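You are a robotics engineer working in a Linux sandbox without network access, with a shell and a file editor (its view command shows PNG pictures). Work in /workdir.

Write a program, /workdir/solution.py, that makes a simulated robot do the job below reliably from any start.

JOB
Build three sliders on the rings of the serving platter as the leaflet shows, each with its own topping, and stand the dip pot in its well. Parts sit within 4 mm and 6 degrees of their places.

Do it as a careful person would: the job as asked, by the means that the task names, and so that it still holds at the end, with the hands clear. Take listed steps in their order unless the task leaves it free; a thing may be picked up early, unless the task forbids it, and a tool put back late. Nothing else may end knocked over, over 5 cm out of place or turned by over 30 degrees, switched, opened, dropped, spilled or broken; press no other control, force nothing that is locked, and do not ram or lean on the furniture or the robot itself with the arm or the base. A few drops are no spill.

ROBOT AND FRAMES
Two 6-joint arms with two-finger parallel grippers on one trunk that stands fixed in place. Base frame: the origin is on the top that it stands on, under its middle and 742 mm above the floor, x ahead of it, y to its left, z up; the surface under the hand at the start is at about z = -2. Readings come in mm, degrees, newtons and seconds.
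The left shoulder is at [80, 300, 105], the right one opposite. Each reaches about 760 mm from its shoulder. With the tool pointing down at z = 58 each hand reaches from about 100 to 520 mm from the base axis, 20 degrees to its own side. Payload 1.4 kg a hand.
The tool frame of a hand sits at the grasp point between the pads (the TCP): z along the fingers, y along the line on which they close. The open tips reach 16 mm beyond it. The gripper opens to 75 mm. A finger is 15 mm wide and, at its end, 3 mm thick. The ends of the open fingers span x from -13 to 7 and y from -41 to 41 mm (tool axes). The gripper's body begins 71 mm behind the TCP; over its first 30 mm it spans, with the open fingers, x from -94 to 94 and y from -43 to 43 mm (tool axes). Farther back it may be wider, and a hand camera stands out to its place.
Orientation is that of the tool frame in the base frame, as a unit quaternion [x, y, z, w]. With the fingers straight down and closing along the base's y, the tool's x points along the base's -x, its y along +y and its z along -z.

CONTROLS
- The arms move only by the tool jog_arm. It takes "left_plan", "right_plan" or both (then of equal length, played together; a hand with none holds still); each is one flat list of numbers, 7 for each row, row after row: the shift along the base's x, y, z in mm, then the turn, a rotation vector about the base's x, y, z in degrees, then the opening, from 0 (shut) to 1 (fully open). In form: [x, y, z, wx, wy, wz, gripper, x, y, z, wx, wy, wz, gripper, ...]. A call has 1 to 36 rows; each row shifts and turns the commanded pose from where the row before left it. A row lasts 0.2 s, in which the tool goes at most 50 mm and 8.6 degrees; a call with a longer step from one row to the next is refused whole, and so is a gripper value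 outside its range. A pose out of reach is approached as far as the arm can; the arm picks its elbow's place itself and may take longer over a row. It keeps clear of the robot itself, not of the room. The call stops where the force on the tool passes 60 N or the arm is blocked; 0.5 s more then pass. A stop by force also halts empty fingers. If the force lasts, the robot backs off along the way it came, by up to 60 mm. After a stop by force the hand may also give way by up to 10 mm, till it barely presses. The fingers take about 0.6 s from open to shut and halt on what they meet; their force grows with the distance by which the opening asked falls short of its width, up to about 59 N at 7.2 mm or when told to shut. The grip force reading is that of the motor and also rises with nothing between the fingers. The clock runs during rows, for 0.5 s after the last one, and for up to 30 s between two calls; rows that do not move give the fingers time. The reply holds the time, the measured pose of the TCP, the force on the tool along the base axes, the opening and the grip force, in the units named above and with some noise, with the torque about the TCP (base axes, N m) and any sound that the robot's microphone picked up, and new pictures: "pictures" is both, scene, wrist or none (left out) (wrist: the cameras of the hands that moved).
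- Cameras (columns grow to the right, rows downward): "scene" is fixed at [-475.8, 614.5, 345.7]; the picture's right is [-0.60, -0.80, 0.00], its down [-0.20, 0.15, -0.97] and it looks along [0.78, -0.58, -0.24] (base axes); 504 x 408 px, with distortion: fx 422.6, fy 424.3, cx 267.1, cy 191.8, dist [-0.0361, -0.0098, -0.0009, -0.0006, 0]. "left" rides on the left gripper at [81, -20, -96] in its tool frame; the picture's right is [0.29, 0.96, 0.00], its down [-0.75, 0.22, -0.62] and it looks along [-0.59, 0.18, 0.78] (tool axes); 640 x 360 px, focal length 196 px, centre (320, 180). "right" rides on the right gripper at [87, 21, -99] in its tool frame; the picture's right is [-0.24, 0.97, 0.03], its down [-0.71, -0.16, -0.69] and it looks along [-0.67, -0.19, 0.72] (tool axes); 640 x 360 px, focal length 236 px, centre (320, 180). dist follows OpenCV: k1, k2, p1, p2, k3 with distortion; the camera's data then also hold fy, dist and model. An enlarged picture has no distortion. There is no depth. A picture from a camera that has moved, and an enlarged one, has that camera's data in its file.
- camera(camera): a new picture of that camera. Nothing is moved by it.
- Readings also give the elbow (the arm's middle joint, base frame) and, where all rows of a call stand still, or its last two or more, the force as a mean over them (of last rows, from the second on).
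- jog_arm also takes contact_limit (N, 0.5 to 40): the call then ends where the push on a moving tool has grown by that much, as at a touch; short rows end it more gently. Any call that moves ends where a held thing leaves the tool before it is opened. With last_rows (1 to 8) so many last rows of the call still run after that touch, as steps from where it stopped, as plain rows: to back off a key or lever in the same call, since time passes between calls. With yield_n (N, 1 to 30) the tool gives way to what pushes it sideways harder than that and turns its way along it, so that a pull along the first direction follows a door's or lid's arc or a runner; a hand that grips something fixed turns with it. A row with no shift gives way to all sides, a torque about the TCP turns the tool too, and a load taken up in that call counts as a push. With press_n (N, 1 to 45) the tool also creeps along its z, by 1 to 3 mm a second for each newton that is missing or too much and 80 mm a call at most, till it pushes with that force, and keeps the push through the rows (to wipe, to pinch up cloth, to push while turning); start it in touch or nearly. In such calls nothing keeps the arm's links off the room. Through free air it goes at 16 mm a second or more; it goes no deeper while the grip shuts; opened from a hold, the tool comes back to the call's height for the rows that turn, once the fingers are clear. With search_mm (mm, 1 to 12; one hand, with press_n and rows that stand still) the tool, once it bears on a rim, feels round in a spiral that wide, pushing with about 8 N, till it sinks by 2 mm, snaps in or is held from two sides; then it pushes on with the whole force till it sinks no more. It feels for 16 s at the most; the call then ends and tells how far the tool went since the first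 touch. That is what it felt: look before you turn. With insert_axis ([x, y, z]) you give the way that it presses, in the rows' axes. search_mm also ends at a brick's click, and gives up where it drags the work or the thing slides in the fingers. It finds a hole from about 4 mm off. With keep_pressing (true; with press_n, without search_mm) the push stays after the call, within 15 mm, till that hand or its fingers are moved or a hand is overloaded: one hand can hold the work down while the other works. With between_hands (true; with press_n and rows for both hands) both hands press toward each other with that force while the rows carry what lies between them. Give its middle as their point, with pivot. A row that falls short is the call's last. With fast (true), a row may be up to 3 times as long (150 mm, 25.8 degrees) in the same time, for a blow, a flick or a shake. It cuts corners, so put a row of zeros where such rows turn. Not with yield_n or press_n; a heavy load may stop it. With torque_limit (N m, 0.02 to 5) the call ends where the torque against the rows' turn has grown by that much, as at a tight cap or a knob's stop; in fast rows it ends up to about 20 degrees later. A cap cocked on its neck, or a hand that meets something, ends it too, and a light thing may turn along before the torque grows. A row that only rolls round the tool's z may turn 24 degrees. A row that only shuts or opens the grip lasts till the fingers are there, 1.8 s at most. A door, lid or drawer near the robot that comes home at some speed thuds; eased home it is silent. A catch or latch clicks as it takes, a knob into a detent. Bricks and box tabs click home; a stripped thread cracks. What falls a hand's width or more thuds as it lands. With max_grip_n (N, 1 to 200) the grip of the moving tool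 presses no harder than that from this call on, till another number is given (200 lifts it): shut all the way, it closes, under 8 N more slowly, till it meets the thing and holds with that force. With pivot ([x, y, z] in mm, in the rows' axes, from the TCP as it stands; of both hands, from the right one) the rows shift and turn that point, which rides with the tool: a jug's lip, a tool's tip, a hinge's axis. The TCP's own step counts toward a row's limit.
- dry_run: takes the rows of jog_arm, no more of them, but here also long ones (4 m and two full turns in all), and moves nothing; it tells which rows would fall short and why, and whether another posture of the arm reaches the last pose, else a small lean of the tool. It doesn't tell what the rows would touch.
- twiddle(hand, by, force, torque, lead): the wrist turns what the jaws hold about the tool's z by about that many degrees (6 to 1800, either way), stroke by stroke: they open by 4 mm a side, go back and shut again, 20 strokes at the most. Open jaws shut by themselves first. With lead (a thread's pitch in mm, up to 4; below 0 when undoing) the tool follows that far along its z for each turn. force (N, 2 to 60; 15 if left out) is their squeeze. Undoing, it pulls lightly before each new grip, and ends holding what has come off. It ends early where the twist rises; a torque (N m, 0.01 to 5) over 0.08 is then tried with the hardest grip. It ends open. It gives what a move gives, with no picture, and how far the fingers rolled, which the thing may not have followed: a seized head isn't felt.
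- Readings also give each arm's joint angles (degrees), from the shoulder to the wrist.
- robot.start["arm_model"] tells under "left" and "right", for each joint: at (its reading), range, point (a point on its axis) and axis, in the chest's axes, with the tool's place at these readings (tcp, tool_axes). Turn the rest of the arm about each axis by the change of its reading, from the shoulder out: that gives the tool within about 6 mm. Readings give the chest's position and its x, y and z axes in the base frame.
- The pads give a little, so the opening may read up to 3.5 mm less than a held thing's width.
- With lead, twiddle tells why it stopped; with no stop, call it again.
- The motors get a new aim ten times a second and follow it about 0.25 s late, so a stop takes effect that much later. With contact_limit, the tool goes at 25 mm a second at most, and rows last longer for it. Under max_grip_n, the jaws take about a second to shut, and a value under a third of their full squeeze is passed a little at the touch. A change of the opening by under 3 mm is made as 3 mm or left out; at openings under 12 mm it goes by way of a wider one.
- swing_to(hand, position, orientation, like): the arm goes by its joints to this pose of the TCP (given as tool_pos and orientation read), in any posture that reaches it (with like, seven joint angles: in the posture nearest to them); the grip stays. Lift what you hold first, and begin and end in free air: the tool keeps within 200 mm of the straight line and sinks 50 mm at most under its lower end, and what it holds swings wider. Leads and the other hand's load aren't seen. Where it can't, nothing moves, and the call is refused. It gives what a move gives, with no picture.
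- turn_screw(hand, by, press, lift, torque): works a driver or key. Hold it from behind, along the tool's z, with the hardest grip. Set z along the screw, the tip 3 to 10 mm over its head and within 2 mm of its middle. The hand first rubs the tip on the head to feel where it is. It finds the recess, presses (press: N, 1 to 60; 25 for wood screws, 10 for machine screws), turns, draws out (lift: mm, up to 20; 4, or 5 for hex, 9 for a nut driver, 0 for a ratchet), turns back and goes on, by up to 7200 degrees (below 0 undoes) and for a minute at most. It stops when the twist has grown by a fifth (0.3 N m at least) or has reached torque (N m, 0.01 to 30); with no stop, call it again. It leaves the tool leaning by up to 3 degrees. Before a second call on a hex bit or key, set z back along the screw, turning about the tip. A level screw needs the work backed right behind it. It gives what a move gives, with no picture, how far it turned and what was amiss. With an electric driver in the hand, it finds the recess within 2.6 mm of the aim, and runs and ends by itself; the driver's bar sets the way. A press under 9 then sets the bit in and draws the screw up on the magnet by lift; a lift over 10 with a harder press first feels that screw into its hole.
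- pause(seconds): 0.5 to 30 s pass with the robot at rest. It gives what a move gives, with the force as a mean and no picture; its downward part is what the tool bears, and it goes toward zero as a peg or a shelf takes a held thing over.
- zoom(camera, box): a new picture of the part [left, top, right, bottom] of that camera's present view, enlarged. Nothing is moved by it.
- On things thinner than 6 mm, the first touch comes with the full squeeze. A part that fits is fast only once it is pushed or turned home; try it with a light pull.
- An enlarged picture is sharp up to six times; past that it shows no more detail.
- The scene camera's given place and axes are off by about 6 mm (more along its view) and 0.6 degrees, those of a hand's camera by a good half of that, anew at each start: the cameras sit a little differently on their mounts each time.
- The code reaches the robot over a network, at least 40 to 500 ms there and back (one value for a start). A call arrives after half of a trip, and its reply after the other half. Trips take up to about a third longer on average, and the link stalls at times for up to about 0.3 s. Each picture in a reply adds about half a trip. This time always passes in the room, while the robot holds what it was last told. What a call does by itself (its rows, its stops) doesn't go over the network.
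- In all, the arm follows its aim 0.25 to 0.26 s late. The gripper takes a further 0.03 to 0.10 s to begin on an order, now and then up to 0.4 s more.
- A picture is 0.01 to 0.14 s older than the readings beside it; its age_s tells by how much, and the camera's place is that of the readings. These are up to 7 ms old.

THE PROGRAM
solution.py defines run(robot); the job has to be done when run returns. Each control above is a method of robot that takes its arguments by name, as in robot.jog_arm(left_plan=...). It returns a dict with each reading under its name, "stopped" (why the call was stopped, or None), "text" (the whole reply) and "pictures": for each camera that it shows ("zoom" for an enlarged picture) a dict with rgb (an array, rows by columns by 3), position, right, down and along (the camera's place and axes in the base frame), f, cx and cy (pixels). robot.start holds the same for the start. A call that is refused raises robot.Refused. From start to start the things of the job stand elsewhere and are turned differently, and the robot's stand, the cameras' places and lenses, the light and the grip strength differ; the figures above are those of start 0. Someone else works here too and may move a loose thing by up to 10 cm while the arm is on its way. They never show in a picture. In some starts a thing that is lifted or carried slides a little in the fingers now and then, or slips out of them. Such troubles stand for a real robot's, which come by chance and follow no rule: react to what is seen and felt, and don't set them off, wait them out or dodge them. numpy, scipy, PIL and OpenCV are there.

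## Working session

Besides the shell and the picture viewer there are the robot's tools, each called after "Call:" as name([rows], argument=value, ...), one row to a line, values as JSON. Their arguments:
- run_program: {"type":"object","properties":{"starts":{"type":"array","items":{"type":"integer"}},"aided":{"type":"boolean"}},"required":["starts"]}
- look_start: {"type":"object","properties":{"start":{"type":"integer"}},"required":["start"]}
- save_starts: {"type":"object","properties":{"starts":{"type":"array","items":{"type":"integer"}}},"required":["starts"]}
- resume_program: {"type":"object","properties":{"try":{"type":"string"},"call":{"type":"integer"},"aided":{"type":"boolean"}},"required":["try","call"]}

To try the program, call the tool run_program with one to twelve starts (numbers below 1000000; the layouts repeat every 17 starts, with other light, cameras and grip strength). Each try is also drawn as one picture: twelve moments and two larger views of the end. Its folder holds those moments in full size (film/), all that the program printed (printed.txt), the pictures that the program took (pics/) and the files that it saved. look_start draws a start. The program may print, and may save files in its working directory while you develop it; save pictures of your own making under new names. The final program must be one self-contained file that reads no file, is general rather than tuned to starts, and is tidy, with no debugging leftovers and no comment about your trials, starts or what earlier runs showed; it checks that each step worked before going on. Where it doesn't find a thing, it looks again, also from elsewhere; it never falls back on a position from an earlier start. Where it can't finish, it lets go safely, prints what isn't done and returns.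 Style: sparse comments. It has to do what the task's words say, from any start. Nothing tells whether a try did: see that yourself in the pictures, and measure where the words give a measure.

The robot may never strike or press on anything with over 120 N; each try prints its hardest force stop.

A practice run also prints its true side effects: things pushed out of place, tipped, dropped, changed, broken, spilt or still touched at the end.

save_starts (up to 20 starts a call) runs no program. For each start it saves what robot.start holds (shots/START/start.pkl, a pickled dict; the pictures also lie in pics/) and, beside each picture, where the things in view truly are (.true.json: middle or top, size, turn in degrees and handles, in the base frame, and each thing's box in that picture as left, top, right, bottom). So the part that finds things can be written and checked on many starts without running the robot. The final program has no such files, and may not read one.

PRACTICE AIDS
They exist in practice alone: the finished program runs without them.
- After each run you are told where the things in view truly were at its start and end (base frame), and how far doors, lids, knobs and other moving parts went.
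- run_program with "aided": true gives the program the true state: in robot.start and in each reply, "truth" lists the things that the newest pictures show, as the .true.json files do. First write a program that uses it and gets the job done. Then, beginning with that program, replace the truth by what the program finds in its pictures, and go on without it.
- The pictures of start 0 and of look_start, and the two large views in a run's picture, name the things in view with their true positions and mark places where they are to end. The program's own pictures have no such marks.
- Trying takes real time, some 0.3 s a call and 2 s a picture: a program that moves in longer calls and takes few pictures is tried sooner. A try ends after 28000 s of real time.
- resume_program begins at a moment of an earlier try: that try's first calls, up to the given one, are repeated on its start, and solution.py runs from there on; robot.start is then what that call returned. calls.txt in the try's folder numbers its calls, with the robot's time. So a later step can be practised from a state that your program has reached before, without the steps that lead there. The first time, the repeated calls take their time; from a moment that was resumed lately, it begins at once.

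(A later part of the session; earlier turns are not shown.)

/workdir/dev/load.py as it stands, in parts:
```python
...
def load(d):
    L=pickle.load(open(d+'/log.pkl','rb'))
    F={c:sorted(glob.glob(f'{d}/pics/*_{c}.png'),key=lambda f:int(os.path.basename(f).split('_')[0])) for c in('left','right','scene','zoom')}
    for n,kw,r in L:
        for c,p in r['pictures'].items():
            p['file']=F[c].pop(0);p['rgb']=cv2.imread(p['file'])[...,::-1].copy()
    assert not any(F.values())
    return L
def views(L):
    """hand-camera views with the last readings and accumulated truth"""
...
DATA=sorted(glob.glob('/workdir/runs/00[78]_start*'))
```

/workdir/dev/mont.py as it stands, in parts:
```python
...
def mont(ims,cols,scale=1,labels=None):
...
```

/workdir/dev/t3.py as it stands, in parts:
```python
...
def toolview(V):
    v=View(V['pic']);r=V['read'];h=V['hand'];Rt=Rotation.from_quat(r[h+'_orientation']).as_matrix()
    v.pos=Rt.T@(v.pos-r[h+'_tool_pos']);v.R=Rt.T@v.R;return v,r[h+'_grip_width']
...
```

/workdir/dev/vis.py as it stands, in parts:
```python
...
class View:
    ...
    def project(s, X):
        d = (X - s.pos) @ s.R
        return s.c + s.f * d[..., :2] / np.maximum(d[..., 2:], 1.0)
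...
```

View /workdir/dev/m1.png

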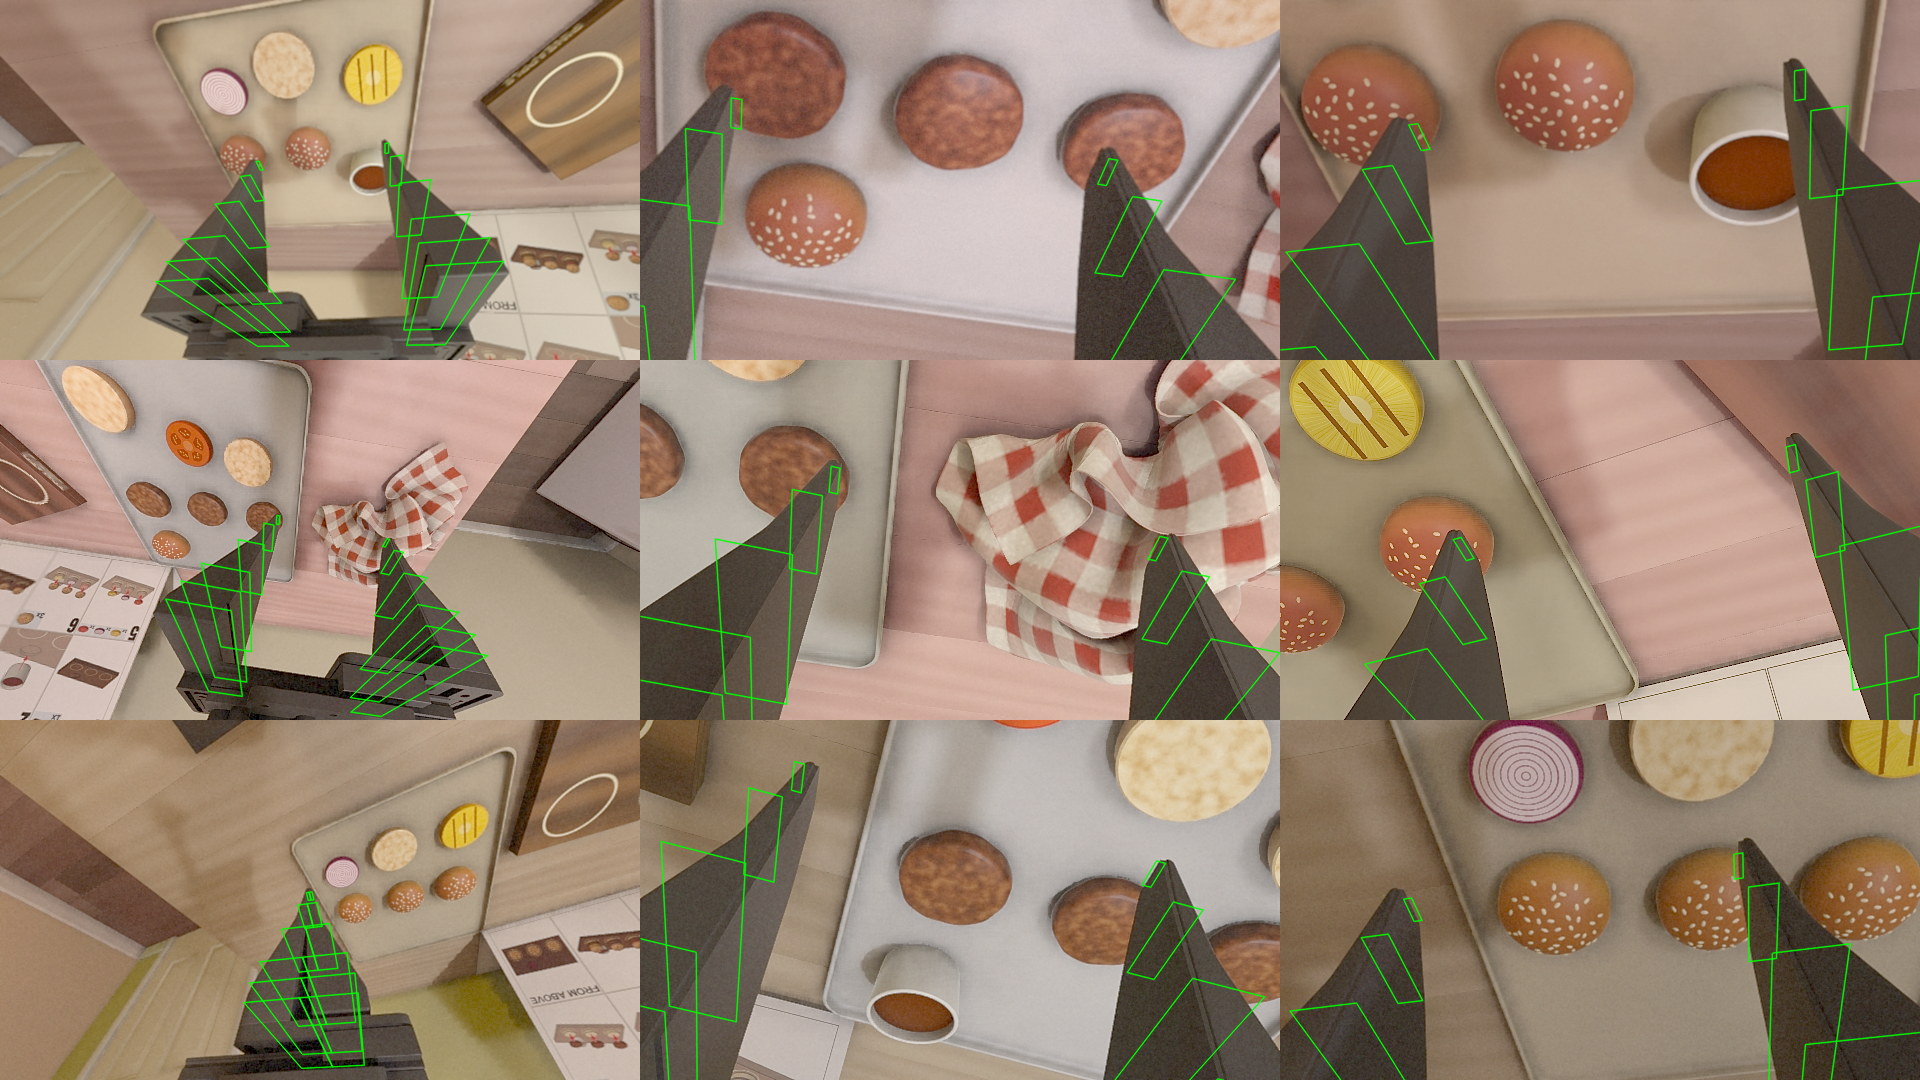

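```bash
cd /workdir && ls -la . dev runs | head -100
```

```text
.:
total 36
drwxr-xr-x  7 agent agent 4096 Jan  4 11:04 .
drwxr-xr-x 22 root  root  4096 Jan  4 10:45 ..
drwxr-xr-x  2 agent agent 4096 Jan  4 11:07 dev
drwxr-xr-x  2 agent agent 4096 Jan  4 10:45 pics
drwxr-xr-x 26 agent agent 4096 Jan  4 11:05 runs
drwxr-xr-x 29 agent agent 4096 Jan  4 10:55 shots
-rw-r--r--  1 agent agent 2894 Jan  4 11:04 solution.py
drwxr-xr-x  3 agent agent 4096 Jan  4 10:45 start0

dev:
total 5668
drwxr-xr-x 2 agent agent    4096 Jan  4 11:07 .
drwxr-xr-x 7 agent agent    4096 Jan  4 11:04 ..
-rw-r--r-- 1 agent agent    1427 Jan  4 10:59 base.py
-rw-r--r-- 1 agent agent    2244 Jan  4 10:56 kin.py
-rw-r--r-- 1 agent agent     839 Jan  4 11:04 load.py
-rw-r--r-- 1 agent agent     953 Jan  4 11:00 logger.py
-rw-r--r-- 1 agent agent 3181294 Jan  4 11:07 m1.png
-rw-r--r-- 1 agent agent 2555498 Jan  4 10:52 m2.png
-rw-r--r-- 1 agent agent     719 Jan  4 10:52 mont.py
-rw-r--r-- 1 agent agent     514 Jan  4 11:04 probe.py
-rw-r--r-- 1 agent agent    2220 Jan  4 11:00 survey.py
-rw-r--r-- 1 agent agent    2395 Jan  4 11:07 t1.py
-rw-r--r-- 1 agent agent     907 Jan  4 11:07 t2.py
-rw-r--r-- 1 agent agent    1056 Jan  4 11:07 t3.py
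-rw-r--r-- 1 agent agent     833 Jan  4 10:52 truth.py
-rw-r--r-- 1 agent agent    9109 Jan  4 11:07 vis.py

runs:
total 104
drwxr-xr-x 26 agent agent 4096 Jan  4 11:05 .
drwxr-xr-x  7 agent agent 4096 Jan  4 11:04 ..
drwxr-xr-x  3 agent agent 4096 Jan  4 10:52 002_start1
drwxr-xr-x  4 agent agent 4096 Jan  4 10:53 003_start3
drwxr-xr-x  4 agent agent 4096 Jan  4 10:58 005_start22
drwxr-xr-x  4 agent agent 4096 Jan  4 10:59 006_start0
drwxr-xr-x  4 agent agent 4096 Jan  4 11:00 006_start2
drwxr-xr-x  4 agent agent 4096 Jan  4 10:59 006_start5
drwxr-xr-x  4 agent agent 4096 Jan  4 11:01 007_start102
drwxr-xr-x  4 agent agent 4096 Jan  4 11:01 007_start103
drwxr-xr-x  4 agent agent 4096 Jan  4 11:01 007_start104
drwxr-xr-x  4 agent agent 4096 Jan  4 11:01 007_start105
drwxr-xr-x  4 agent agent 4096 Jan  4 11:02 007_start106
drwxr-xr-x  4 agent agent 4096 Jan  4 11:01 007_start107
drwxr-xr-x  4 agent agent 4096 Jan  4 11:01 007_start108
drwxr-xr-x  4 agent agent 4096 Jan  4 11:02 007_start109
drwxr-xr-x  4 agent agent 4096 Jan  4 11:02 007_start110
drwxr-xr-x  4 agent agent 4096 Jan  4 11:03 008_start111
drwxr-xr-x  4 agent agent 4096 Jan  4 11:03 008_start112
drwxr-xr-x  4 agent agent 4096 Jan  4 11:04 008_start113
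drwxr-xr-x  4 agent agent 4096 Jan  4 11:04 008_start114
drwxr-xr-x  4 agent agent 4096 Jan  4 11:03 008_start115
drwxr-xr-x  4 agent agent 4096 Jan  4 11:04 008_start116
drwxr-xr-x  4 agent agent 4096 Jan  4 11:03 008_start117
drwxr-xr-x  4 agent agent 4096 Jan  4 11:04 008_start118
drwxr-xr-x  4 agent agent 4096 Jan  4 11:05 009_start22
```

```bash
cd /workdir/dev && for f in kin.py base.py logger.py load.py vis.py t3.py truth.py; do echo "=== $f"; cat $f; done
```

```text
=== kin.py
import numpy as np,pickle
from scipy.spatial.transform import Rotation as Rot
def rot(v):
    v=np.asarray(v,float);a=np.sqrt(v@v)
    if a<1e-12: return np.eye(3)
    x,y,z=v/a;K=np.array([[0,-z,y],[z,0,-x],[-y,x,0]])
    return np.eye(3)+np.sin(a)*K+(1-np.cos(a))*K@K
J=[0,1,3,4,5,6]
class Kin:
    def __init__(s,st,h):
        m=st['arm_model'][h];c=np.array(st['chest position'])
        s.at=np.radians(m['at'])[J];s.rng=np.radians(m['range'])[J]
        s.pt=np.array(m['point'])[J]+c;s.ax=np.array(m['axis'])[J];s.ax/=np.linalg.norm(s.ax,axis=1)[:,None]
        s.tcp=np.array(m['tcp'])+c;s.R0=Rot.from_matrix(np.array(m['tool_axes']).T).as_matrix()
    def fk(s,q,full=False):
        R=np.eye(3);t=np.zeros(3);P=[];A=[]
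        for i in range(6):
            P.append(R@s.pt[i]+t);A.append(R@s.ax[i])
            r=rot(s.ax[i]*(q[i]-s.at[i]));t=R@(s.pt[i]-r@s.pt[i])+t;R=R@r
        p=R@s.tcp+t
        if full: return p,R@s.R0,np.array(P),np.array(A)
        return p,R@s.R0
    def ik(s,p,R,q=None):
        if q is None:
            q=s.at.copy();d=p-s.pt[0];q[0]=np.arctan2(d[1],d[0])*s.ax[0][2];q[1:4]=np.radians([25,73,82]);q[4]=np.pi/2;q[5]=0
        for it in range(60):
            pp,RR,P,A=s.fk(q,True)
            e=np.r_[p-pp,200*Rot.from_matrix(R@RR.T).as_rotvec()]
            if np.abs(e).max()<0.02:break
            Jm=np.vstack([np.cross(A,pp-P).T,200*A.T])
            d=np.linalg.solve(Jm.T@Jm+25*np.eye(6),Jm.T@e);q=q+d*min(1,0.4/np.abs(d).max())
        return q,np.abs(e).max()
DOWN=np.diag([-1.,1,-1])
if __name__=='__main__':
    np.set_printoptions(precision=1,suppress=True,linewidth=200)
    st=pickle.load(open('shots/0/start.pkl','rb'));k=Kin(st,'left')
    print(k.fk(k.at),Rot.from_quat(st['left_orientation']).as_matrix().round(4).tolist(),k.R0.round(4).tolist())
    for tilt in(-30,-20,-10,0,10,20,30,40):
        print('tilt',tilt)
        for z in(15,50,80,110,150,200,250):
            ok=[]
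            for r in range(40,720,10):
                q,e=k.ik(np.array([60.+r,300,z]),rot([0,-np.radians(tilt),0])@DOWN)
                if e<.1 and (q>k.rng[:,0]).all() and (q<k.rng[:,1]).all(): ok.append(r)
            print('  z',z,(min(ok),max(ok),len(ok)) if ok else None,end='')
        print()
=== base.py
import time, numpy as np
from scipy.spatial.transform import Rotation as Rot
np.set_printoptions(precision=1,suppress=True,linewidth=200)
DOWN=np.diag([-1.,1,-1])
def pose(yaw,tilt=0): return Rot.from_euler('ZY',[yaw,-tilt],degrees=True).as_matrix()@DOWN
class B:
    def __init__(s,robot):
        s.r=robot;st=robot.start
        s.p={h:np.array(st[h+'_tool_pos']) for h in('left','right')}
        s.R={h:Rot.from_quat(st[h+'_orientation']).as_matrix() for h in('left','right')}
        s.g={'left':1,'right':1};s.last=st
    def go(s,goals,step=35,hold=1,**kw):
        D={h:(np.array(p)-s.p[h],Rot.from_matrix(R@s.R[h].T).as_rotvec(degrees=True)) for h,(p,R) in goals.items()}
        n=int(max(1,*[np.ceil(max(np.linalg.norm(d)/step,np.linalg.norm(w)/8)) for d,w in D.values()]))
        r=s.r.jog_arm(**{h+'_plan':[*(d/n),*(w/n),s.g[h]]*n+[0,0,0,0,0,0,s.g[h]]*hold for h,(d,w) in D.items()},**kw)
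        for h,(p,R) in goals.items():
            s.p[h]=np.array(p,float);s.R[h]=R
            print(h,s.p[h],'err',r[h+'_tool_pos']-s.p[h],(Rot.from_quat(r[h+'_orientation'])*Rot.from_matrix(R).inv()).as_rotvec(degrees=True),r[h+'_ft_force'],r[h+'_grip_width'],r[h+'_gripper_force'],r['stopped'],[(k,v) for k,v in r.items() if 'reach' in k or 'sound' in k])
        s.last=r
        return r
def polar(h,az,r,z):
    sg=1 if h=='left' else -1;a=np.radians(az)
    return np.array([60+r*np.cos(a),sg*(300+r*np.sin(a)),z])
=== logger.py


# ---- development logger ----
import pickle as _pk, traceback as _tb
_LOG = []
_run = run
class _Spy:
    def __init__(s, r):
        s._r = r; s.start = r.start; s.Refused = r.Refused; s._keep('start', {}, r.start)
    def _keep(s, n, kw, r):
        d = dict(r); d['pictures'] = {c: {a: b for a, b in p.items() if a != 'rgb'} for c, p in r.get('pictures', {}).items()}
        _LOG.append((n, kw, d))
    def __getattr__(s, n):
        f = getattr(s._r, n)
        def g(**kw):
            try: r = f(**kw)
            except s.Refused as e:
                _LOG.append((n, kw, {'refused': str(e), 'pictures': {}})); raise
            s._keep(n, kw, r); return r
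        return g
def run(robot):
    import contextlib
    with open('out.txt', 'w') as f, contextlib.redirect_stdout(f):
        try: _run(_Spy(robot))
        except Exception: print(_tb.format_exc())
    _pk.dump(_LOG, open('log.pkl', 'wb'))
    print(open('out.txt').read()[-80:])
=== load.py
import pickle,glob,cv2,numpy as np,os
def load(d):
    L=pickle.load(open(d+'/log.pkl','rb'))
    F={c:sorted(glob.glob(f'{d}/pics/*_{c}.png'),key=lambda f:int(os.path.basename(f).split('_')[0])) for c in('left','right','scene','zoom')}
    for n,kw,r in L:
        for c,p in r['pictures'].items():
            p['file']=F[c].pop(0);p['rgb']=cv2.imread(p['file'])[...,::-1].copy()
    assert not any(F.values())
    return L
def views(L):
    """hand-camera views with the last readings and accumulated truth"""
    last=None;out=[]
    for n,kw,r in L:
        if 'time' in r:last=r
        for c,p in r['pictures'].items():
            h=kw['camera'] if c=='zoom' else c
            out.append(dict(hand=h,pic=p,read=last,truth=r.get('truth'),zoom=c=='zoom',call=n))
    return out
DATA=sorted(glob.glob('/workdir/runs/00[78]_start*'))
=== vis.py
import cv2
import numpy as np
from scipy.spatial.transform import Rotation

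def rot(v):
    return cv2.Rodrigues(np.asarray(v, float))[0]

class View:
    def __init__(s, pic, pos=None, R=None):
        s.img = pic['rgb'].astype(np.float32)
        s.f, s.c = pic['f'], np.array([pic['cx'], pic['cy']]) - 0.5
        s.pos = np.array(pic['position'], float) if pos is None else pos
        s.R = Rotation.from_matrix(np.column_stack([pic['right'], pic['down'], pic['along']])).as_matrix() if R is None else R
        s.free = np.ones(s.img.shape[:2], np.uint8)
    def project(s, X):
        d = (X - s.pos) @ s.R
        return s.c + s.f * d[..., :2] / np.maximum(d[..., 2:], 1.0)
    def sample(s, u, img=None):
        u = np.asarray(u, np.float32)
        return cv2.remap(s.img if img is None else img, u[..., 0], u[..., 1], cv2.INTER_LINEAR, borderMode=cv2.BORDER_REPLICATE)
    def sees(s, u):
        u = np.asarray(u, np.float32)
        return cv2.remap(s.free, u[..., 0], u[..., 1], cv2.INTER_NEAREST).reshape(u.shape[:-1]) > 0
    def ground(s, z, centre, half, res):
        t = np.arange(-half, half + res / 2, res)
        X = np.stack(np.broadcast_arrays(centre[0] + t[None], centre[1] + t[:, None], z), -1)
        u = s.project(X)
        return s.sample(u), s.sees(u), X

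def opponent(rgb):
    l = np.log(rgb + 12.0)
    return np.stack([np.log(rgb.mean(-1) + 12.0), l[..., 0] - l[..., 1], l[..., 1] - l[..., 2]], -1)

def circles(view, z, centre, half, radii, res=2.0, least=0.25):
    img, ok, X = view.ground(z, centre, half, res)
    F = cv2.GaussianBlur(opponent(img), (0, 0), 1.0) * np.float32([1, 2.5, 2.5])
    gx, gy = cv2.Sobel(F, -1, 1, 0) / 8, cv2.Sobel(F, -1, 0, 1) / 8
    a, b = (gx * gx - gy * gy).sum(-1), (2 * gx * gy).sum(-1)
    w = ok / (np.hypot(a, b) + 0.03 ** 2)
    a, b = np.float32(a * w), np.float32(b * w)
    n = int(max(radii) / res) + 4
    y, x = np.mgrid[-n:n + 1, -n:n + 1] * res
    score = []
    for r in radii:
        k = np.exp(-0.5 * ((np.hypot(x, y) - r) / 1.6) ** 2)
        k = k / k.sum() * np.exp(2j * np.arctan2(y, x))
        score.append(cv2.filter2D(a, -1, np.float32(k.real)) + cv2.filter2D(b, -1, np.float32(k.imag)))
    best, which = np.max(score, 0), np.argmax(score, 0)
    m = int(20 / res) * 2 + 1
    peak = (best >= cv2.dilate(best, np.ones((m, m)))) & (best > least) & ok
    return sorted([(best[i, j], X[i, j], radii[which[i, j]]) for i, j in zip(*np.nonzero(peak))], key=lambda c: -c[0]), img * ok[..., None]

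GREY = 0.3
E0 = 0.4
PROFILE = {
    'bottom': [(26.5, 0), (28.5, 2.5), (29, 6), (29, 14.5), (28.3, 16)],
    'patty': [(25.5, 0), (27.5, 2), (28, 5), (28, 9), (27.5, 12), (25.5, 14)],
    'tomato': [(25, 0), (26, 2), (26, 8), (25, 10)],
    'onion': [(24, 0), (25, 2), (25, 8), (24, 10)],
    'pineapple': [(26.8, 0), (27.5, 1.5), (27.5, 9.5), (26.8, 11)],
    'top': [(27.5, 0), (29, 3), (29, 9), (27.5, 14.5), (24, 19.5), (19, 23.5), (12, 26.5), (4, 28)],
    'pot': [(21.5, 0), (23, 2), (26, 35), (25.2, 36)],
}
RIM = {'bottom': (28.3, 16), 'tomato': (25.2, 10), 'onion': (22.8, 10), 'pineapple': (26.8, 11), 'pot': (23.8, 35.3)}
RINGS = np.array([[-96., -32], [0, -32], [96, -32]]); RING_R = 33.
WELL = np.array([48., 45]); WELL_R = 24.2
BOARD = np.array([150., 80])

def circle(r, z, n, centre=(0, 0)):
    a = (np.arange(n) + 0.5) * 2 * np.pi / n
    e = np.column_stack([np.cos(a), np.sin(a), 0 * a])
    return e * r + [*centre, z], e[:, [1, 0, 2]] * [-1, 1, 0]
CLOUD = {}
def mkcloud():
    for k, v in PROFILE.items(): CLOUD[k] = np.vstack([circle(r, z, 90)[0] for r, z in v])
mkcloud()

def contour(view, kind, p, R, s):
    """points, tangents (own frame, unit scale), tag"""
    out = []
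    if kind == 'ring':
        out.append((*circle(RING_R, 0, 48), 'ring'))
    elif kind == 'platter':
        out += [(*circle(RING_R, 0, 48, c), 'ring') for c in RINGS]
        out.append((*circle(WELL_R, 0, 32, WELL), 'well'))
        C = np.array([[-1, -1, 0], [1, -1, 0], [1, 1, 0], [-1, 1, 0]]) * [*BOARD, 0]
        for a, b in zip(C, np.roll(C, -1, 0)):
            t = np.linspace(0.04, 0.96, int(np.linalg.norm(b - a) / 12))[:, None]
            out.append((a + t * (b - a), (b - a) / 300 + 0 * t, 'board'))
    else:
        P = CLOUD[kind]
        u = view.project(p + s * P @ R.T)
        i = cv2.convexHull(np.float32(u), returnPoints=False)[:, 0]
        i = np.r_[i, i[0]]
        l = np.r_[0, np.cumsum(np.linalg.norm(np.diff(u[i], axis=0), axis=1))]
        at = lambda t: np.column_stack([np.interp(t % 1 * l[-1], l, P[i, k]) for k in range(3)])
        t = np.arange(72) / 72
        out.append((at(t), (at(t + 0.006) - at(t - 0.006)) * 0.5, 'wall' if kind == 'pot' else 'hull'))
        if kind in RIM:
            Q, T = circle(*RIM[kind], 64)
            eye = (view.pos - p) @ R / s
            near = (Q[:, :2] @ eye[:2] > RIM[kind][0] * (RIM[kind][0] + 0.25 * np.linalg.norm(eye))) | (kind in ('onion',))
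            out.append((Q[near], T[near], 'rim'))
    return np.vstack([o[0] for o in out]), np.vstack([o[1] for o in out]), np.concatenate([[o[2]] * len(o[0]) for o in out])

def strength(view, u, n, tag, step, count, width):
    """edge strength along the normals, at offsets -count..count times step (px, per line)"""
    pad = 8
    t = np.arange(-count - pad, count + pad + 1)
    at = u[:, None] + (t[None] * step[:, None])[..., None] * n[:, None]
    side = n[:, ::-1] * [1, -1] * width[:, None]
    S = np.mean([view.sample(at + k * side[:, None]) for k in (-1, -.5, 0, .5, 1)], 0)
    from scipy.ndimage import gaussian_filter1d as G
    mean = G(S, 3, axis=1) + 12
    level = np.linalg.norm(mean, axis=2)
    g = G(S, 1.6, axis=1, order=1) * 4
    along = (g * mean).sum(2) / level
    grey = np.where(tag == 'hull', GREY, 1.0)[:, None]
    edge = np.sqrt(9 * np.maximum((g * g).sum(2) - along ** 2, 0) + (grey * along) ** 2)
    ridge = tag == 'ring'
    line = np.maximum(-G(S.sum(2), 2.4, axis=1, order=2), 0) * 9
    raw = np.where(ridge[:, None], line, edge)
    return raw[:, pad:-pad], (raw / level)[:, pad:-pad]

def fit(view, kind, p, R, s, reach=8.0, tilt=2.0, depth=None):
    p0, R0 = p, R
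    ray = (p - view.pos) / np.linalg.norm(p - view.pos)
    depth = depth or reach
    prior = np.zeros((6, 6))
    prior[:3, :3] = np.linalg.inv(reach ** 2 * np.eye(3) + depth ** 2 * np.outer(ray, ray))
    prior[3:, 3:] = np.eye(3) / np.radians(tilt) ** 2
    for it, tol in enumerate((reach, 2.0, 1.2, 0.8)):
        P, T, tag = contour(view, kind, p, R, s)
        X = p + s * P @ R.T
        u = view.project(X)
        d = (X - view.pos) @ view.R
        n = (view.project(X + T @ R.T) - view.project(X - T @ R.T))[:, ::-1] * [1, -1]
        n /= np.linalg.norm(n, axis=1)[:, None] + 1e-9
        ok = view.sees(u + 3 * n) & view.sees(u - 3 * n) & (d[:, 2] > 30)
        if ok.sum() < 15: return None
        seen = ok.mean()
        P, X, u, d, n, tag = P[ok], X[ok], u[ok], d[ok], n[ok], tag[ok]
        g = np.column_stack([n, -(n * d[:, :2]).sum(1) / d[:, 2]]) * (view.f / d[:, 2:]) @ view.R.T
        px = np.linalg.norm(g, axis=1)
        J = np.hstack([g, np.cross(X - p, g)])
        step = np.maximum(0.3 * px, 0.5)
        count = int((1.5 * tol + 1) / 0.3)
        raw, E = strength(view, u, n, tag, step, count, 1.2 * px)
        E = E ** 2 / (E ** 2 + E0 ** 2)
        rows = np.arange(len(u))
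        if it == 0:
            e1 = np.cross(ray, view.R[:, 0]); e1 /= np.linalg.norm(e1)
            t = np.arange(-int(reach / 0.8), int(reach / 0.8) + 1) * 0.8
            D = np.stack(np.meshgrid(t, t, np.linspace(-depth, depth, 9)), -1).reshape(-1, 3) @ np.array([e1, np.cross(ray, e1), ray])
            k = np.clip(np.rint(D @ g.T / step).astype(int) + count, 0, 2 * count)
            p = p + D[np.argmax(E[rows, k].mean(1) - 0.02 * np.einsum('ij,jk,ik->i', D, prior[:3, :3], D))]
            continue
        off = np.arange(-count, count + 1)[None] * step[:, None]
        tolpx = np.maximum(tol * px, tol * 1.2)
        peak = np.zeros_like(E)
        peak[:, 1:-1] = (raw[:, 1:-1] > raw[:, :-2]) & (raw[:, 1:-1] >= raw[:, 2:])
        score = peak * E * np.exp(-0.5 * (off / tolpx[:, None] / 1.5) ** 2)
        k = np.clip(score.argmax(1), 1, 2 * count - 1)
        a, b, c = raw[rows, k - 1], raw[rows, k], raw[rows, k + 1]
        m = off[rows, k] + step * np.clip(0.5 * (a - c) / np.minimum(a - 2 * b + c, -1e-9), -1, 1)
        q = (E * peak)[rows, k] * np.where((tag == 'board') | (tag == 'well'), 0.15, 1)
        sigma = np.hypot(0.4, 0.35 * px)
        x0 = np.r_[p - p0, Rotation.from_matrix(R @ R0.T).as_rotvec()]
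        x = np.zeros(6)
        for _ in range(5):
            r = m - J @ x
            w = q / sigma ** 2 / (1 + (r / tolpx / 0.7) ** 2) ** 2
            H = J.T @ (w[:, None] * J)
            x = np.linalg.solve(H + prior, J.T @ (w * m) - prior @ x0)
        p, R = p + x[:3], rot(x[3:]) @ R
    r = m - J @ x
    good = (np.abs(r) < tolpx) & ((E * peak)[rows, k] > 0.2)
    return dict(kind=kind, p=p, R=R, H=H, seen=seen, good=good.mean(), P=P, u=u + m[:, None] * n, n=n, w=w, tag=tag, inl=good, r=r / px, px=px)
=== t3.py
from t1 import *
FING=[(16,-4,3,2),(0,-15,6,6),(-20,-35,7,13),(-40,-70,8,20),(-50,-95,8,22),(-58,-95,8,22)]
def pts(w):
    return [np.array([[x,sg*(w/2+y),z] for x,y in((a,0),(b,0),(b,t),(a,t))]) for sg in(-1,1) for z,a,b,t in FING]
def toolview(V):
    v=View(V['pic']);r=V['read'];h=V['hand'];Rt=Rotation.from_quat(r[h+'_orientation']).as_matrix()
    v.pos=Rt.T@(v.pos-r[h+'_tool_pos']);v.R=Rt.T@v.R;return v,r[h+'_grip_width']
if __name__=='__main__':
  ims=[]
  for d,idx in((DATA[1],[12,14,15]),(DATA[2],[13,14,15]),(DATA[4],[3,14,15])):
    V=views(load(d))
    for i in idx:
        v,w=toolview(V[i]);im=np.uint8(255*(v.img[...,::-1]/255)**.5).copy()
        for P in pts(w): cv2.polylines(im,[np.int32(v.project(P)*16)],True,(0,255,0),1,cv2.LINE_AA,4)
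        ims.append(im)
  cv2.imwrite('dev/m1.png',mont(ims,3,1))
  for d in DATA[:2]:
    for h in('left','right'):
        M=np.array([np.r_[toolview(V)[0].pos,Rotation.from_matrix(toolview(V)[0].R).as_rotvec(degrees=True)] for V in views(load(d)) if V['hand']==h]);print(M.mean(0),M.std(0))
=== truth.py
import json,glob
def truth(s):
    T={}
    for f in glob.glob(f'shots/{s}/pics/*.true.json'):
        for t in json.load(open(f))['things']:
            T[(t['name'],tuple(t.get('centre',t.get('top'))))]=t
    return sorted(T.values(),key=lambda t:t['name'])
if __name__=='__main__':
  for s in range(17):
    T=truth(s)
    print(s,'; '.join(f"{t['name'].split()[0][:4]} {t['centre'][0]:.0f},{t['centre'][1]:.0f}"+(f" yaw{t['yaw']:.0f} {t['size']} z{t['foot_top_z']}" if t['name'].startswith('serv') else '') for t in T))
  import collections,numpy as np
  D=collections.defaultdict(list)
  for s in range(17):
    for t in truth(s): D[t['name']].append(t['size']+t['foot_top_z'])
  for k,v in D.items(): print(k,len(v),np.min(v,0),np.max(v,0),np.mean(v,0).round(1))
  print(set(k for s in range(17) for t in truth(s) for k in t))
```

```bash
cd /workdir && cat dev/t1.py dev/t2.py dev/survey.py; python3 - <<'E'
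import sys;sys.path.insert(0,'dev')
from load import *
L=load(DATA[0])
print(L[0][2]['arm_model']['left'])
print(L[0][2]['truth'])
print(L[2][2].keys()); print(L[2][2]['text'])
E
```

```text
import sys,time,json; sys.path.insert(0,'dev')
from load import *; from mont import mont; import vis; from vis import *
from scipy.optimize import least_squares
np.set_printoptions(precision=2,suppress=True,linewidth=200)
def pic(f):
    p=json.load(open(f[:-3]+'json'));p['rgb']=cv2.imread(f)[...,::-1];return p
def draw(im,v,F,s,k=1):
    P,T,tag=contour(v,F['kind'],F['p'],F['R'],s)
    for u in v.project(F['p']+s*P@F['R'].T): cv2.circle(im,tuple(map(int,((u+.5)*k-.5)*16)),12,(255,128,0),-1,cv2.LINE_AA,4)
    for u,g in zip(F['u'],F['inl']): cv2.circle(im,tuple(map(int,((u+.5)*k-.5)*16)),12,(0,255,0) if g else (0,0,255),-1,cv2.LINE_AA,4)
if __name__=='__main__':
    v=View(pic('runs/003_start3/pics/006_zoom.png'));s=308/300
    p=np.array([344,-207,17.5]);R=rot([0,0,np.radians(95)])
    img,ok,X=v.ground(17.5,p,170,0.5)
    C,_=circles(v,17.5,p,170,np.arange(22,40,.5),1.0)
    for c in C[:4]: print(c[0],(c[1]-p)@R/s,c[2]/s)
    for it in range(3):
        F=fit(v,'platter',p,R,s,10,0.3);p,R=F['p'],F['R']
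        d=np.c_[(F['u']-v.c)/v.f,np.ones(len(F['u']))]@v.R.T@R;o=(v.pos-p)@R;Q=(o+d*(-o[2]/d[:,2:]))[:,:2]/s
        b=F['tag']=='board';E=[np.median(Q[b&(F['P'][:,a]==sg*BOARD[a]),a]) for a in(0,1) for sg in(-1,1)];print(np.array(E));mid=np.array([E[0]+E[1],E[2]+E[3]])/2
        for c,tg in [(c,'ring') for c in vis.RINGS]+[(vis.WELL,'well')]:
            m=(F['tag']==tg)&(np.linalg.norm(F['P'][:,:2]-c,axis=1)<40)
            r=least_squares(lambda x:np.linalg.norm(Q[m]-mid-x[:2],axis=1)-x[2],[*c,30],loss='cauchy',f_scale=.3);print(tg,r.x,np.median(abs(r.fun)));c[:]=r.x[:2]
            if tg=='ring':vis.RING_R=r.x[2]
            else: vis.WELL_R=r.x[2]
    im=np.uint8(v.img[...,::-1]).copy();draw(im,v,F,s);ims=[im]
    s=286/300
    for i,(k,xy) in enumerate(zip('bottom patty tomato onion pineapple top pot top'.split(),([190,341],[300,359],[246,-246],[271,-330],[254,-163],[396,-298],[384,-224],[409,385]))):
        v=View(pic('runs/009_start22/pics/%03d_zoom.png'%(i+2)))
        F=fit(v,k,np.array([*xy,3.]),np.eye(3),s,16,0.3,1);print(k,F['p'],F['good'])
        u=v.project(F['p']+[0,0,10]);h=int(40*F['px'].mean());kk=250/h
        im=cv2.resize(np.uint8(v.img[...,::-1]),None,fx=kk,fy=kk,interpolation=cv2.INTER_CUBIC);draw(im,v,F,s,kk)
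        ims.append(cv2.getRectSubPix(im,(500,400),tuple(map(float,u*kk))))
    cv2.imwrite('dev/m1.png',mont(ims,3,1))
from t1 import *
s=286/300;ims=[]
v=View(pic('runs/009_start22/pics/006_zoom.png'))
a=np.array([254,-163,3.])-v.pos;b=np.array([255.59,-159.5,15.84])-v.pos
Rc=rot(np.cross(b,a)/np.linalg.norm(a)/np.linalg.norm(b))
for i,(k,xy) in enumerate(zip('bottom patty tomato onion pineapple top pot top'.split(),([190,341],[300,359],[246,-246],[271,-330],[254,-163],[396,-298],[384,-224],[409,385]))):
    if k in('tomato','pineapple'):continue
    v=View(pic('runs/009_start22/pics/%03d_zoom.png'%(i+2)));v.R=Rc@v.R
    F=fit(v,k,np.array([*xy,3.]),np.eye(3),s,10,0.3,1);print(k,F['p'],F['good'])
    u=v.project(F['p']+[0,0,PROFILE[k][-1][1]/2]);h=int(33*F['px'].mean());kk=250/h
    im=cv2.resize(np.uint8(255*(v.img[...,::-1]/255)**.7),None,fx=kk,fy=kk,interpolation=cv2.INTER_CUBIC);draw(im,v,F,s,kk)
    ims.append(cv2.getRectSubPix(im,(500,460),tuple(map(float,u*kk))))
cv2.imwrite('dev/m1.png',mont(ims,3,1))
def proj(c,p):
    d=np.array(p)-c['position'];z=d@c['along']
    return np.array([c['cx']+c['f']*(d@c['right'])/z,c['cy']+c['f']*(d@c['down'])/z])
def run(robot):
    b=B(robot);H=(('left',1),('right',-1));T={}
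    def upd(r):
        for t in r.get('truth',[]): T[(t['name'],tuple(t['centre']))]=t
    upd(robot.start)
    b.g={'left':0,'right':0}
    for az in(15,-15,-50):
        upd(b.go({h:(polar(h,az,150,160),pose(sg*az)) for h,sg in H},pictures='wrist',hold=2))
    mid=[t for t in T.values() if t['name']=='cream tray'][0]['centre'][1]+330
    if mid>-50: goal=(np.array([260,mid+170,190]),pose(25,20))
    else: goal=(np.array([260,mid+270,190]),pose(10,20))
    r=b.go({'left':goal,'right':(polar('right',0,150,160),pose(0))},pictures='wrist');upd(r)
    L=[t for t in T.values() if 'leaflet' in t['name']]
    c=np.array(L[0]['centre']) if L else np.array([600,mid,130])
    u=proj(r['pictures']['left'],c+[-55,130,-60]);u=np.clip(u,[107,60],[533,300])
    upd(robot.zoom(camera='left',box=[int(u[0]-107),int(u[1]-60),int(u[0]+107),int(u[1]+60)]))
    b.g={'left':1,'right':1}
    b.go({h:(polar(h,0,200,150),pose(0)) for h,sg in H},pictures='wrist',hold=3)
    for h,sg in H: robot.zoom(camera=h,box=[213,120,427,240])
    rng=np.random.default_rng(int(robot.start['pictures']['left']['f']*10))
    P=[t for t in T.values() if t['name'].startswith('serv')][0]
    k=P['size'][0]/300;a=np.radians(P['yaw']);u=np.array([np.cos(a),np.sin(a)]);v=np.array([-u[1],u[0]])
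    pts=[np.array(P['centre'][:2])+k*(x*u+y*v) for x,y in((-95,-32),(0,-32),(95,-32),(48,45))]
    parts=[np.array(t['centre'][:2]) for t in T.values() if t['name'].split()[-1] in('bun','patty','slice','pot')]
    for h,sg in H:
        for p,z in [(p,70) for p in parts if (p[1]-mid)*sg>0]+[(p,rng.uniform(55,100)) for p in pts]:
            d=p-[60,300*sg];r=np.linalg.norm(d);az=np.degrees(np.arctan2(d[1],d[0]))
            if r<200 or r>510: continue
            tilt=0 if r<340 else 12 if r<440 else 20
            Rm=pose(az,tilt)@Rot.from_euler('z',rng.uniform(-40,40)*(tilt<15),degrees=True).as_matrix()
            b.go({h:(np.r_[p,z],Rm)},pictures='wrist',hold=2)
        b.go({h:(polar(h,0,200,150),pose(0))})
    print('done')
{'at': [0.24, 24.86, 0.0, 72.6, 82.18, 89.49, 0.66], 'range': [[-148.0, 173.0], [-88.0, 118.0], [0.0, 0.0], [2.0, 175.0], [-88.0, 88.0], [2.0, 178.0], [-118.0, 118.0]], 'point': [[60.0, 300.0, -40.9], [80.0, 299.9, 0.0], [80.0, 299.9, 0.0], [191.0, 299.4, 239.6], [441.7, 298.3, 267.3], [481.7, 298.2, 193.5], [442.4, 298.1, 158.0]], 'axis': [[0.0, 0.0, -1.0], [0.0043, 1.0, 0.0], [0.0, 0.0, 0.0], [0.0043, 1.0, 0.0], [0.0043, 1.0, 0.0], [1.0, -0.0043, 0.0062], [-0.0062, 0.0089, 0.9999]], 'slides': [False, False, False, False, False, False, False], 'tcp': [399.2, 296.6, 26.7], 'tool_axes': [[-1.0, -0.0072, -0.0061], [-0.0071, 0.9999, -0.009], [0.0062, -0.0089, -0.9999]]}
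[{'name': 'serving platter', 'centre': [270.0, 80.0, 6.0], 'size': [279.0, 149.0, 17.0], 'yaw': -17.0, 'tilt': 0, 'foot_top_z': [-2.0, 14.0]}, {'name': 'bottom bun', 'centre': [213.0, 454.0, 9.0], 'size': [54.0, 54.0, 15.0], 'yaw': -145.0, 'tilt': 0, 'foot_top_z': [1.0, 16.0]}, {'name': 'fried patty', 'centre': [320.0, 460.0, 8.0], 'size': [52.0, 51.0, 13.0], 'yaw': -84.0, 'tilt': 0, 'foot_top_z': [1.0, 14.0]}, {'name': 'tomato slice', 'centre': [270.0, -280.0, 6.0], 'size': [48.0, 47.0, 9.0], 'yaw': 22.0, 'tilt': 0, 'foot_top_z': [1.0, 11.0]}, {'name': 'sesame top bun', 'centre': [423.0, 320.0, 14.0], 'size': [54.0, 54.0, 26.0], 'yaw': 149.0, 'tilt': 0, 'foot_top_z': [1.0, 27.0]}, {'name': 'bottom bun', 'centre': [204.0, 366.0, 9.0], 'size': [54.0, 54.0, 15.0], 'yaw': 16.0, 'tilt': 0, 'foot_top_z': [1.0, 16.0]}, {'name': 'fried patty', 'centre': [328.0, 382.0, 8.0], 'size': [52.0, 51.0, 13.0], 'yaw': -34.0, 'tilt': 0, 'foot_top_z': [1.0, 14.0]}, {'name': 'onion slice', 'centre': [308.0, -369.0, 6.0], 'size': [47.0, 45.0, 9.0], 'yaw': -29.0, 'tilt': 0, 'foot_top_z': [1.0, 11.0]}, {'name': 'sesame top bun', 'centre': [375.0, -274.0, 14.0], 'size': [54.0, 54.0, 26.0], 'yaw': -150.0, 'tilt': 0, 'foot_top_z': [1.0, 27.0]}, {'name': 'bottom bun', 'centre': [253.0, 291.0, 9.0], 'size': [54.0, 54.0, 15.0], 'yaw': 72.0, 'tilt': 0, 'foot_top_z': [1.0, 16.0]}, {'name': 'fried patty', 'centre': [336.0, 304.0, 8.0], 'size': [52.0, 51.0, 13.0], 'yaw': 16.0, 'tilt': 0, 'foot_top_z': [1.0, 14.0]}, {'name': 'pineapple slice', 'centre': [278.0, -215.0, 6.0], 'size': [51.0, 50.0, 10.0], 'yaw': 21.0, 'tilt': 0, 'foot_top_z': [1.0, 12.0]}, {'name': 'sesame top bun', 'centre': [390.0, -349.0, 14.0], 'size': [54.0, 54.0, 26.0], 'yaw': -59.0, 'tilt': 0, 'foot_top_z': [1.0, 27.0]}, {'name': 'dip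 pot', 'centre': [386.0, -179.0, 18.0], 'size': [48.0, 47.0, 33.0], 'yaw': -52.0, 'tilt': 0, 'foot_top_z': [1.0, 35.0]}, {'name': 'cream tray', 'centre': [376.0, -276.0, 3.0], 'size': [253.0, 309.0, 11.0], 'yaw': -79.0, 'tilt': 0, 'foot_top_z': [-2.0, 9.0]}, {'name': 'white tray', 'centre': [314.0, 381.0, 3.0], 'size': [253.0, 309.0, 11.0], 'yaw': -84.0, 'tilt': 0, 'foot_top_z': [-2.0, 9.0]}]
dict_keys(['stopped', 'text', 'time', 'left_tool_pos', 'left_orientation', 'left_ft_force', 'left_mean force', 'left_wrist_torque', 'left_grip_width', 'left_gripper_force', 'left_joint angles', 'left_elbow', 'right_tool_pos', 'right_orientation', 'right_ft_force', 'right_mean force', 'right_wrist_torque', 'right_grip_width', 'right_gripper_force', 'right_joint angles', 'right_elbow', "left joints allow a turn about the tool's z of", "right joints allow a turn about the tool's z of", 'chest position', 'chest axes', 'truth', 'pictures'])
time: 4.0
left_tool_pos: [205.1, 259.2, 158.8]
left_orientation: [0.129, 0.992, -0.005, 0.001]
left_ft_force: [-1.1, 0.1, -0.5]
left_mean force: [-1.25, -0.29, -1.17]
left_wrist_torque: [-0.06, 0.03, 0.0]
left_grip_width: 0.0
left_gripper_force: 42.8
left_joint angles: [15.1, -16.5, 0.0, 110.9, 85.4, 89.5, 0.4]
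left_elbow: [7.0, 314.1, 358.1]
right_tool_pos: [203.5, -261.0, 159.9]
right_orientation: [-0.13, 0.991, 0.002, -0.001]
right_ft_force: [-0.9, -0.5, -1.5]
right_mean force: [-1.52, 0.0, -1.44]
right_wrist_torque: [0.01, 0.02, 0.02]
right_grip_width: 0.0
right_gripper_force: 42.6
right_joint angles: [14.9, -16.6, 0.0, 110.8, 86.0, 89.7, -0.1]
right_elbow: [5.9, -314.1, 357.9]
left joints allow a turn about the tool's z of: [80.0, -80.0]
right joints allow a turn about the tool's z of: [80.0, -80.0]
chest position: [0.1, 0.1, 105.0]
chest axes: [[1.0, 0.0, 0.0], [0.0, 1.0, 0.0], [0.0, 0.0, 1.0]]
```

View /workdir/start0/pics/000_scene.png

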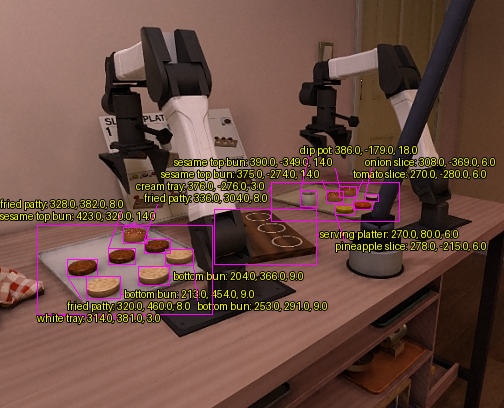

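```bash
cd /workdir && cat > dev/t4.py <<'E'
from t3 import *
ims=[]
for d in DATA[:8]:
    V=views(load(d))
    for i in(14,15):
        v,w=toolview(V[i])
        for sg in(-1,1):
            u=v.project(np.array([0,sg*(w/2+1),10.]))
            im=np.uint8(255*(v.img[...,::-1]/255)**.5)
            ims.append(cv2.resize(cv2.getRectSubPix(im,(130,130),tuple(map(float,u))),None,fx=1.5,fy=1.5,interpolation=cv2.INTER_CUBIC))
cv2.imwrite('dev/m1.png',mont(ims,8,1))
E
python3 dev/t4.py; ls runs/005_start22/pics
```

```text
000_left.json
000_left.png
000_right.json
000_right.png
000_scene.json
000_scene.png
002_zoom.json
002_zoom.png
003_zoom.json
003_zoom.png
005_zoom.json
005_zoom.png
008_zoom.json
008_zoom.png
010_zoom.json
010_zoom.png
012_zoom.json
012_zoom.png
016_zoom.json
016_zoom.png
018_zoom.json
018_zoom.png
021_zoom.json
021_zoom.png
```

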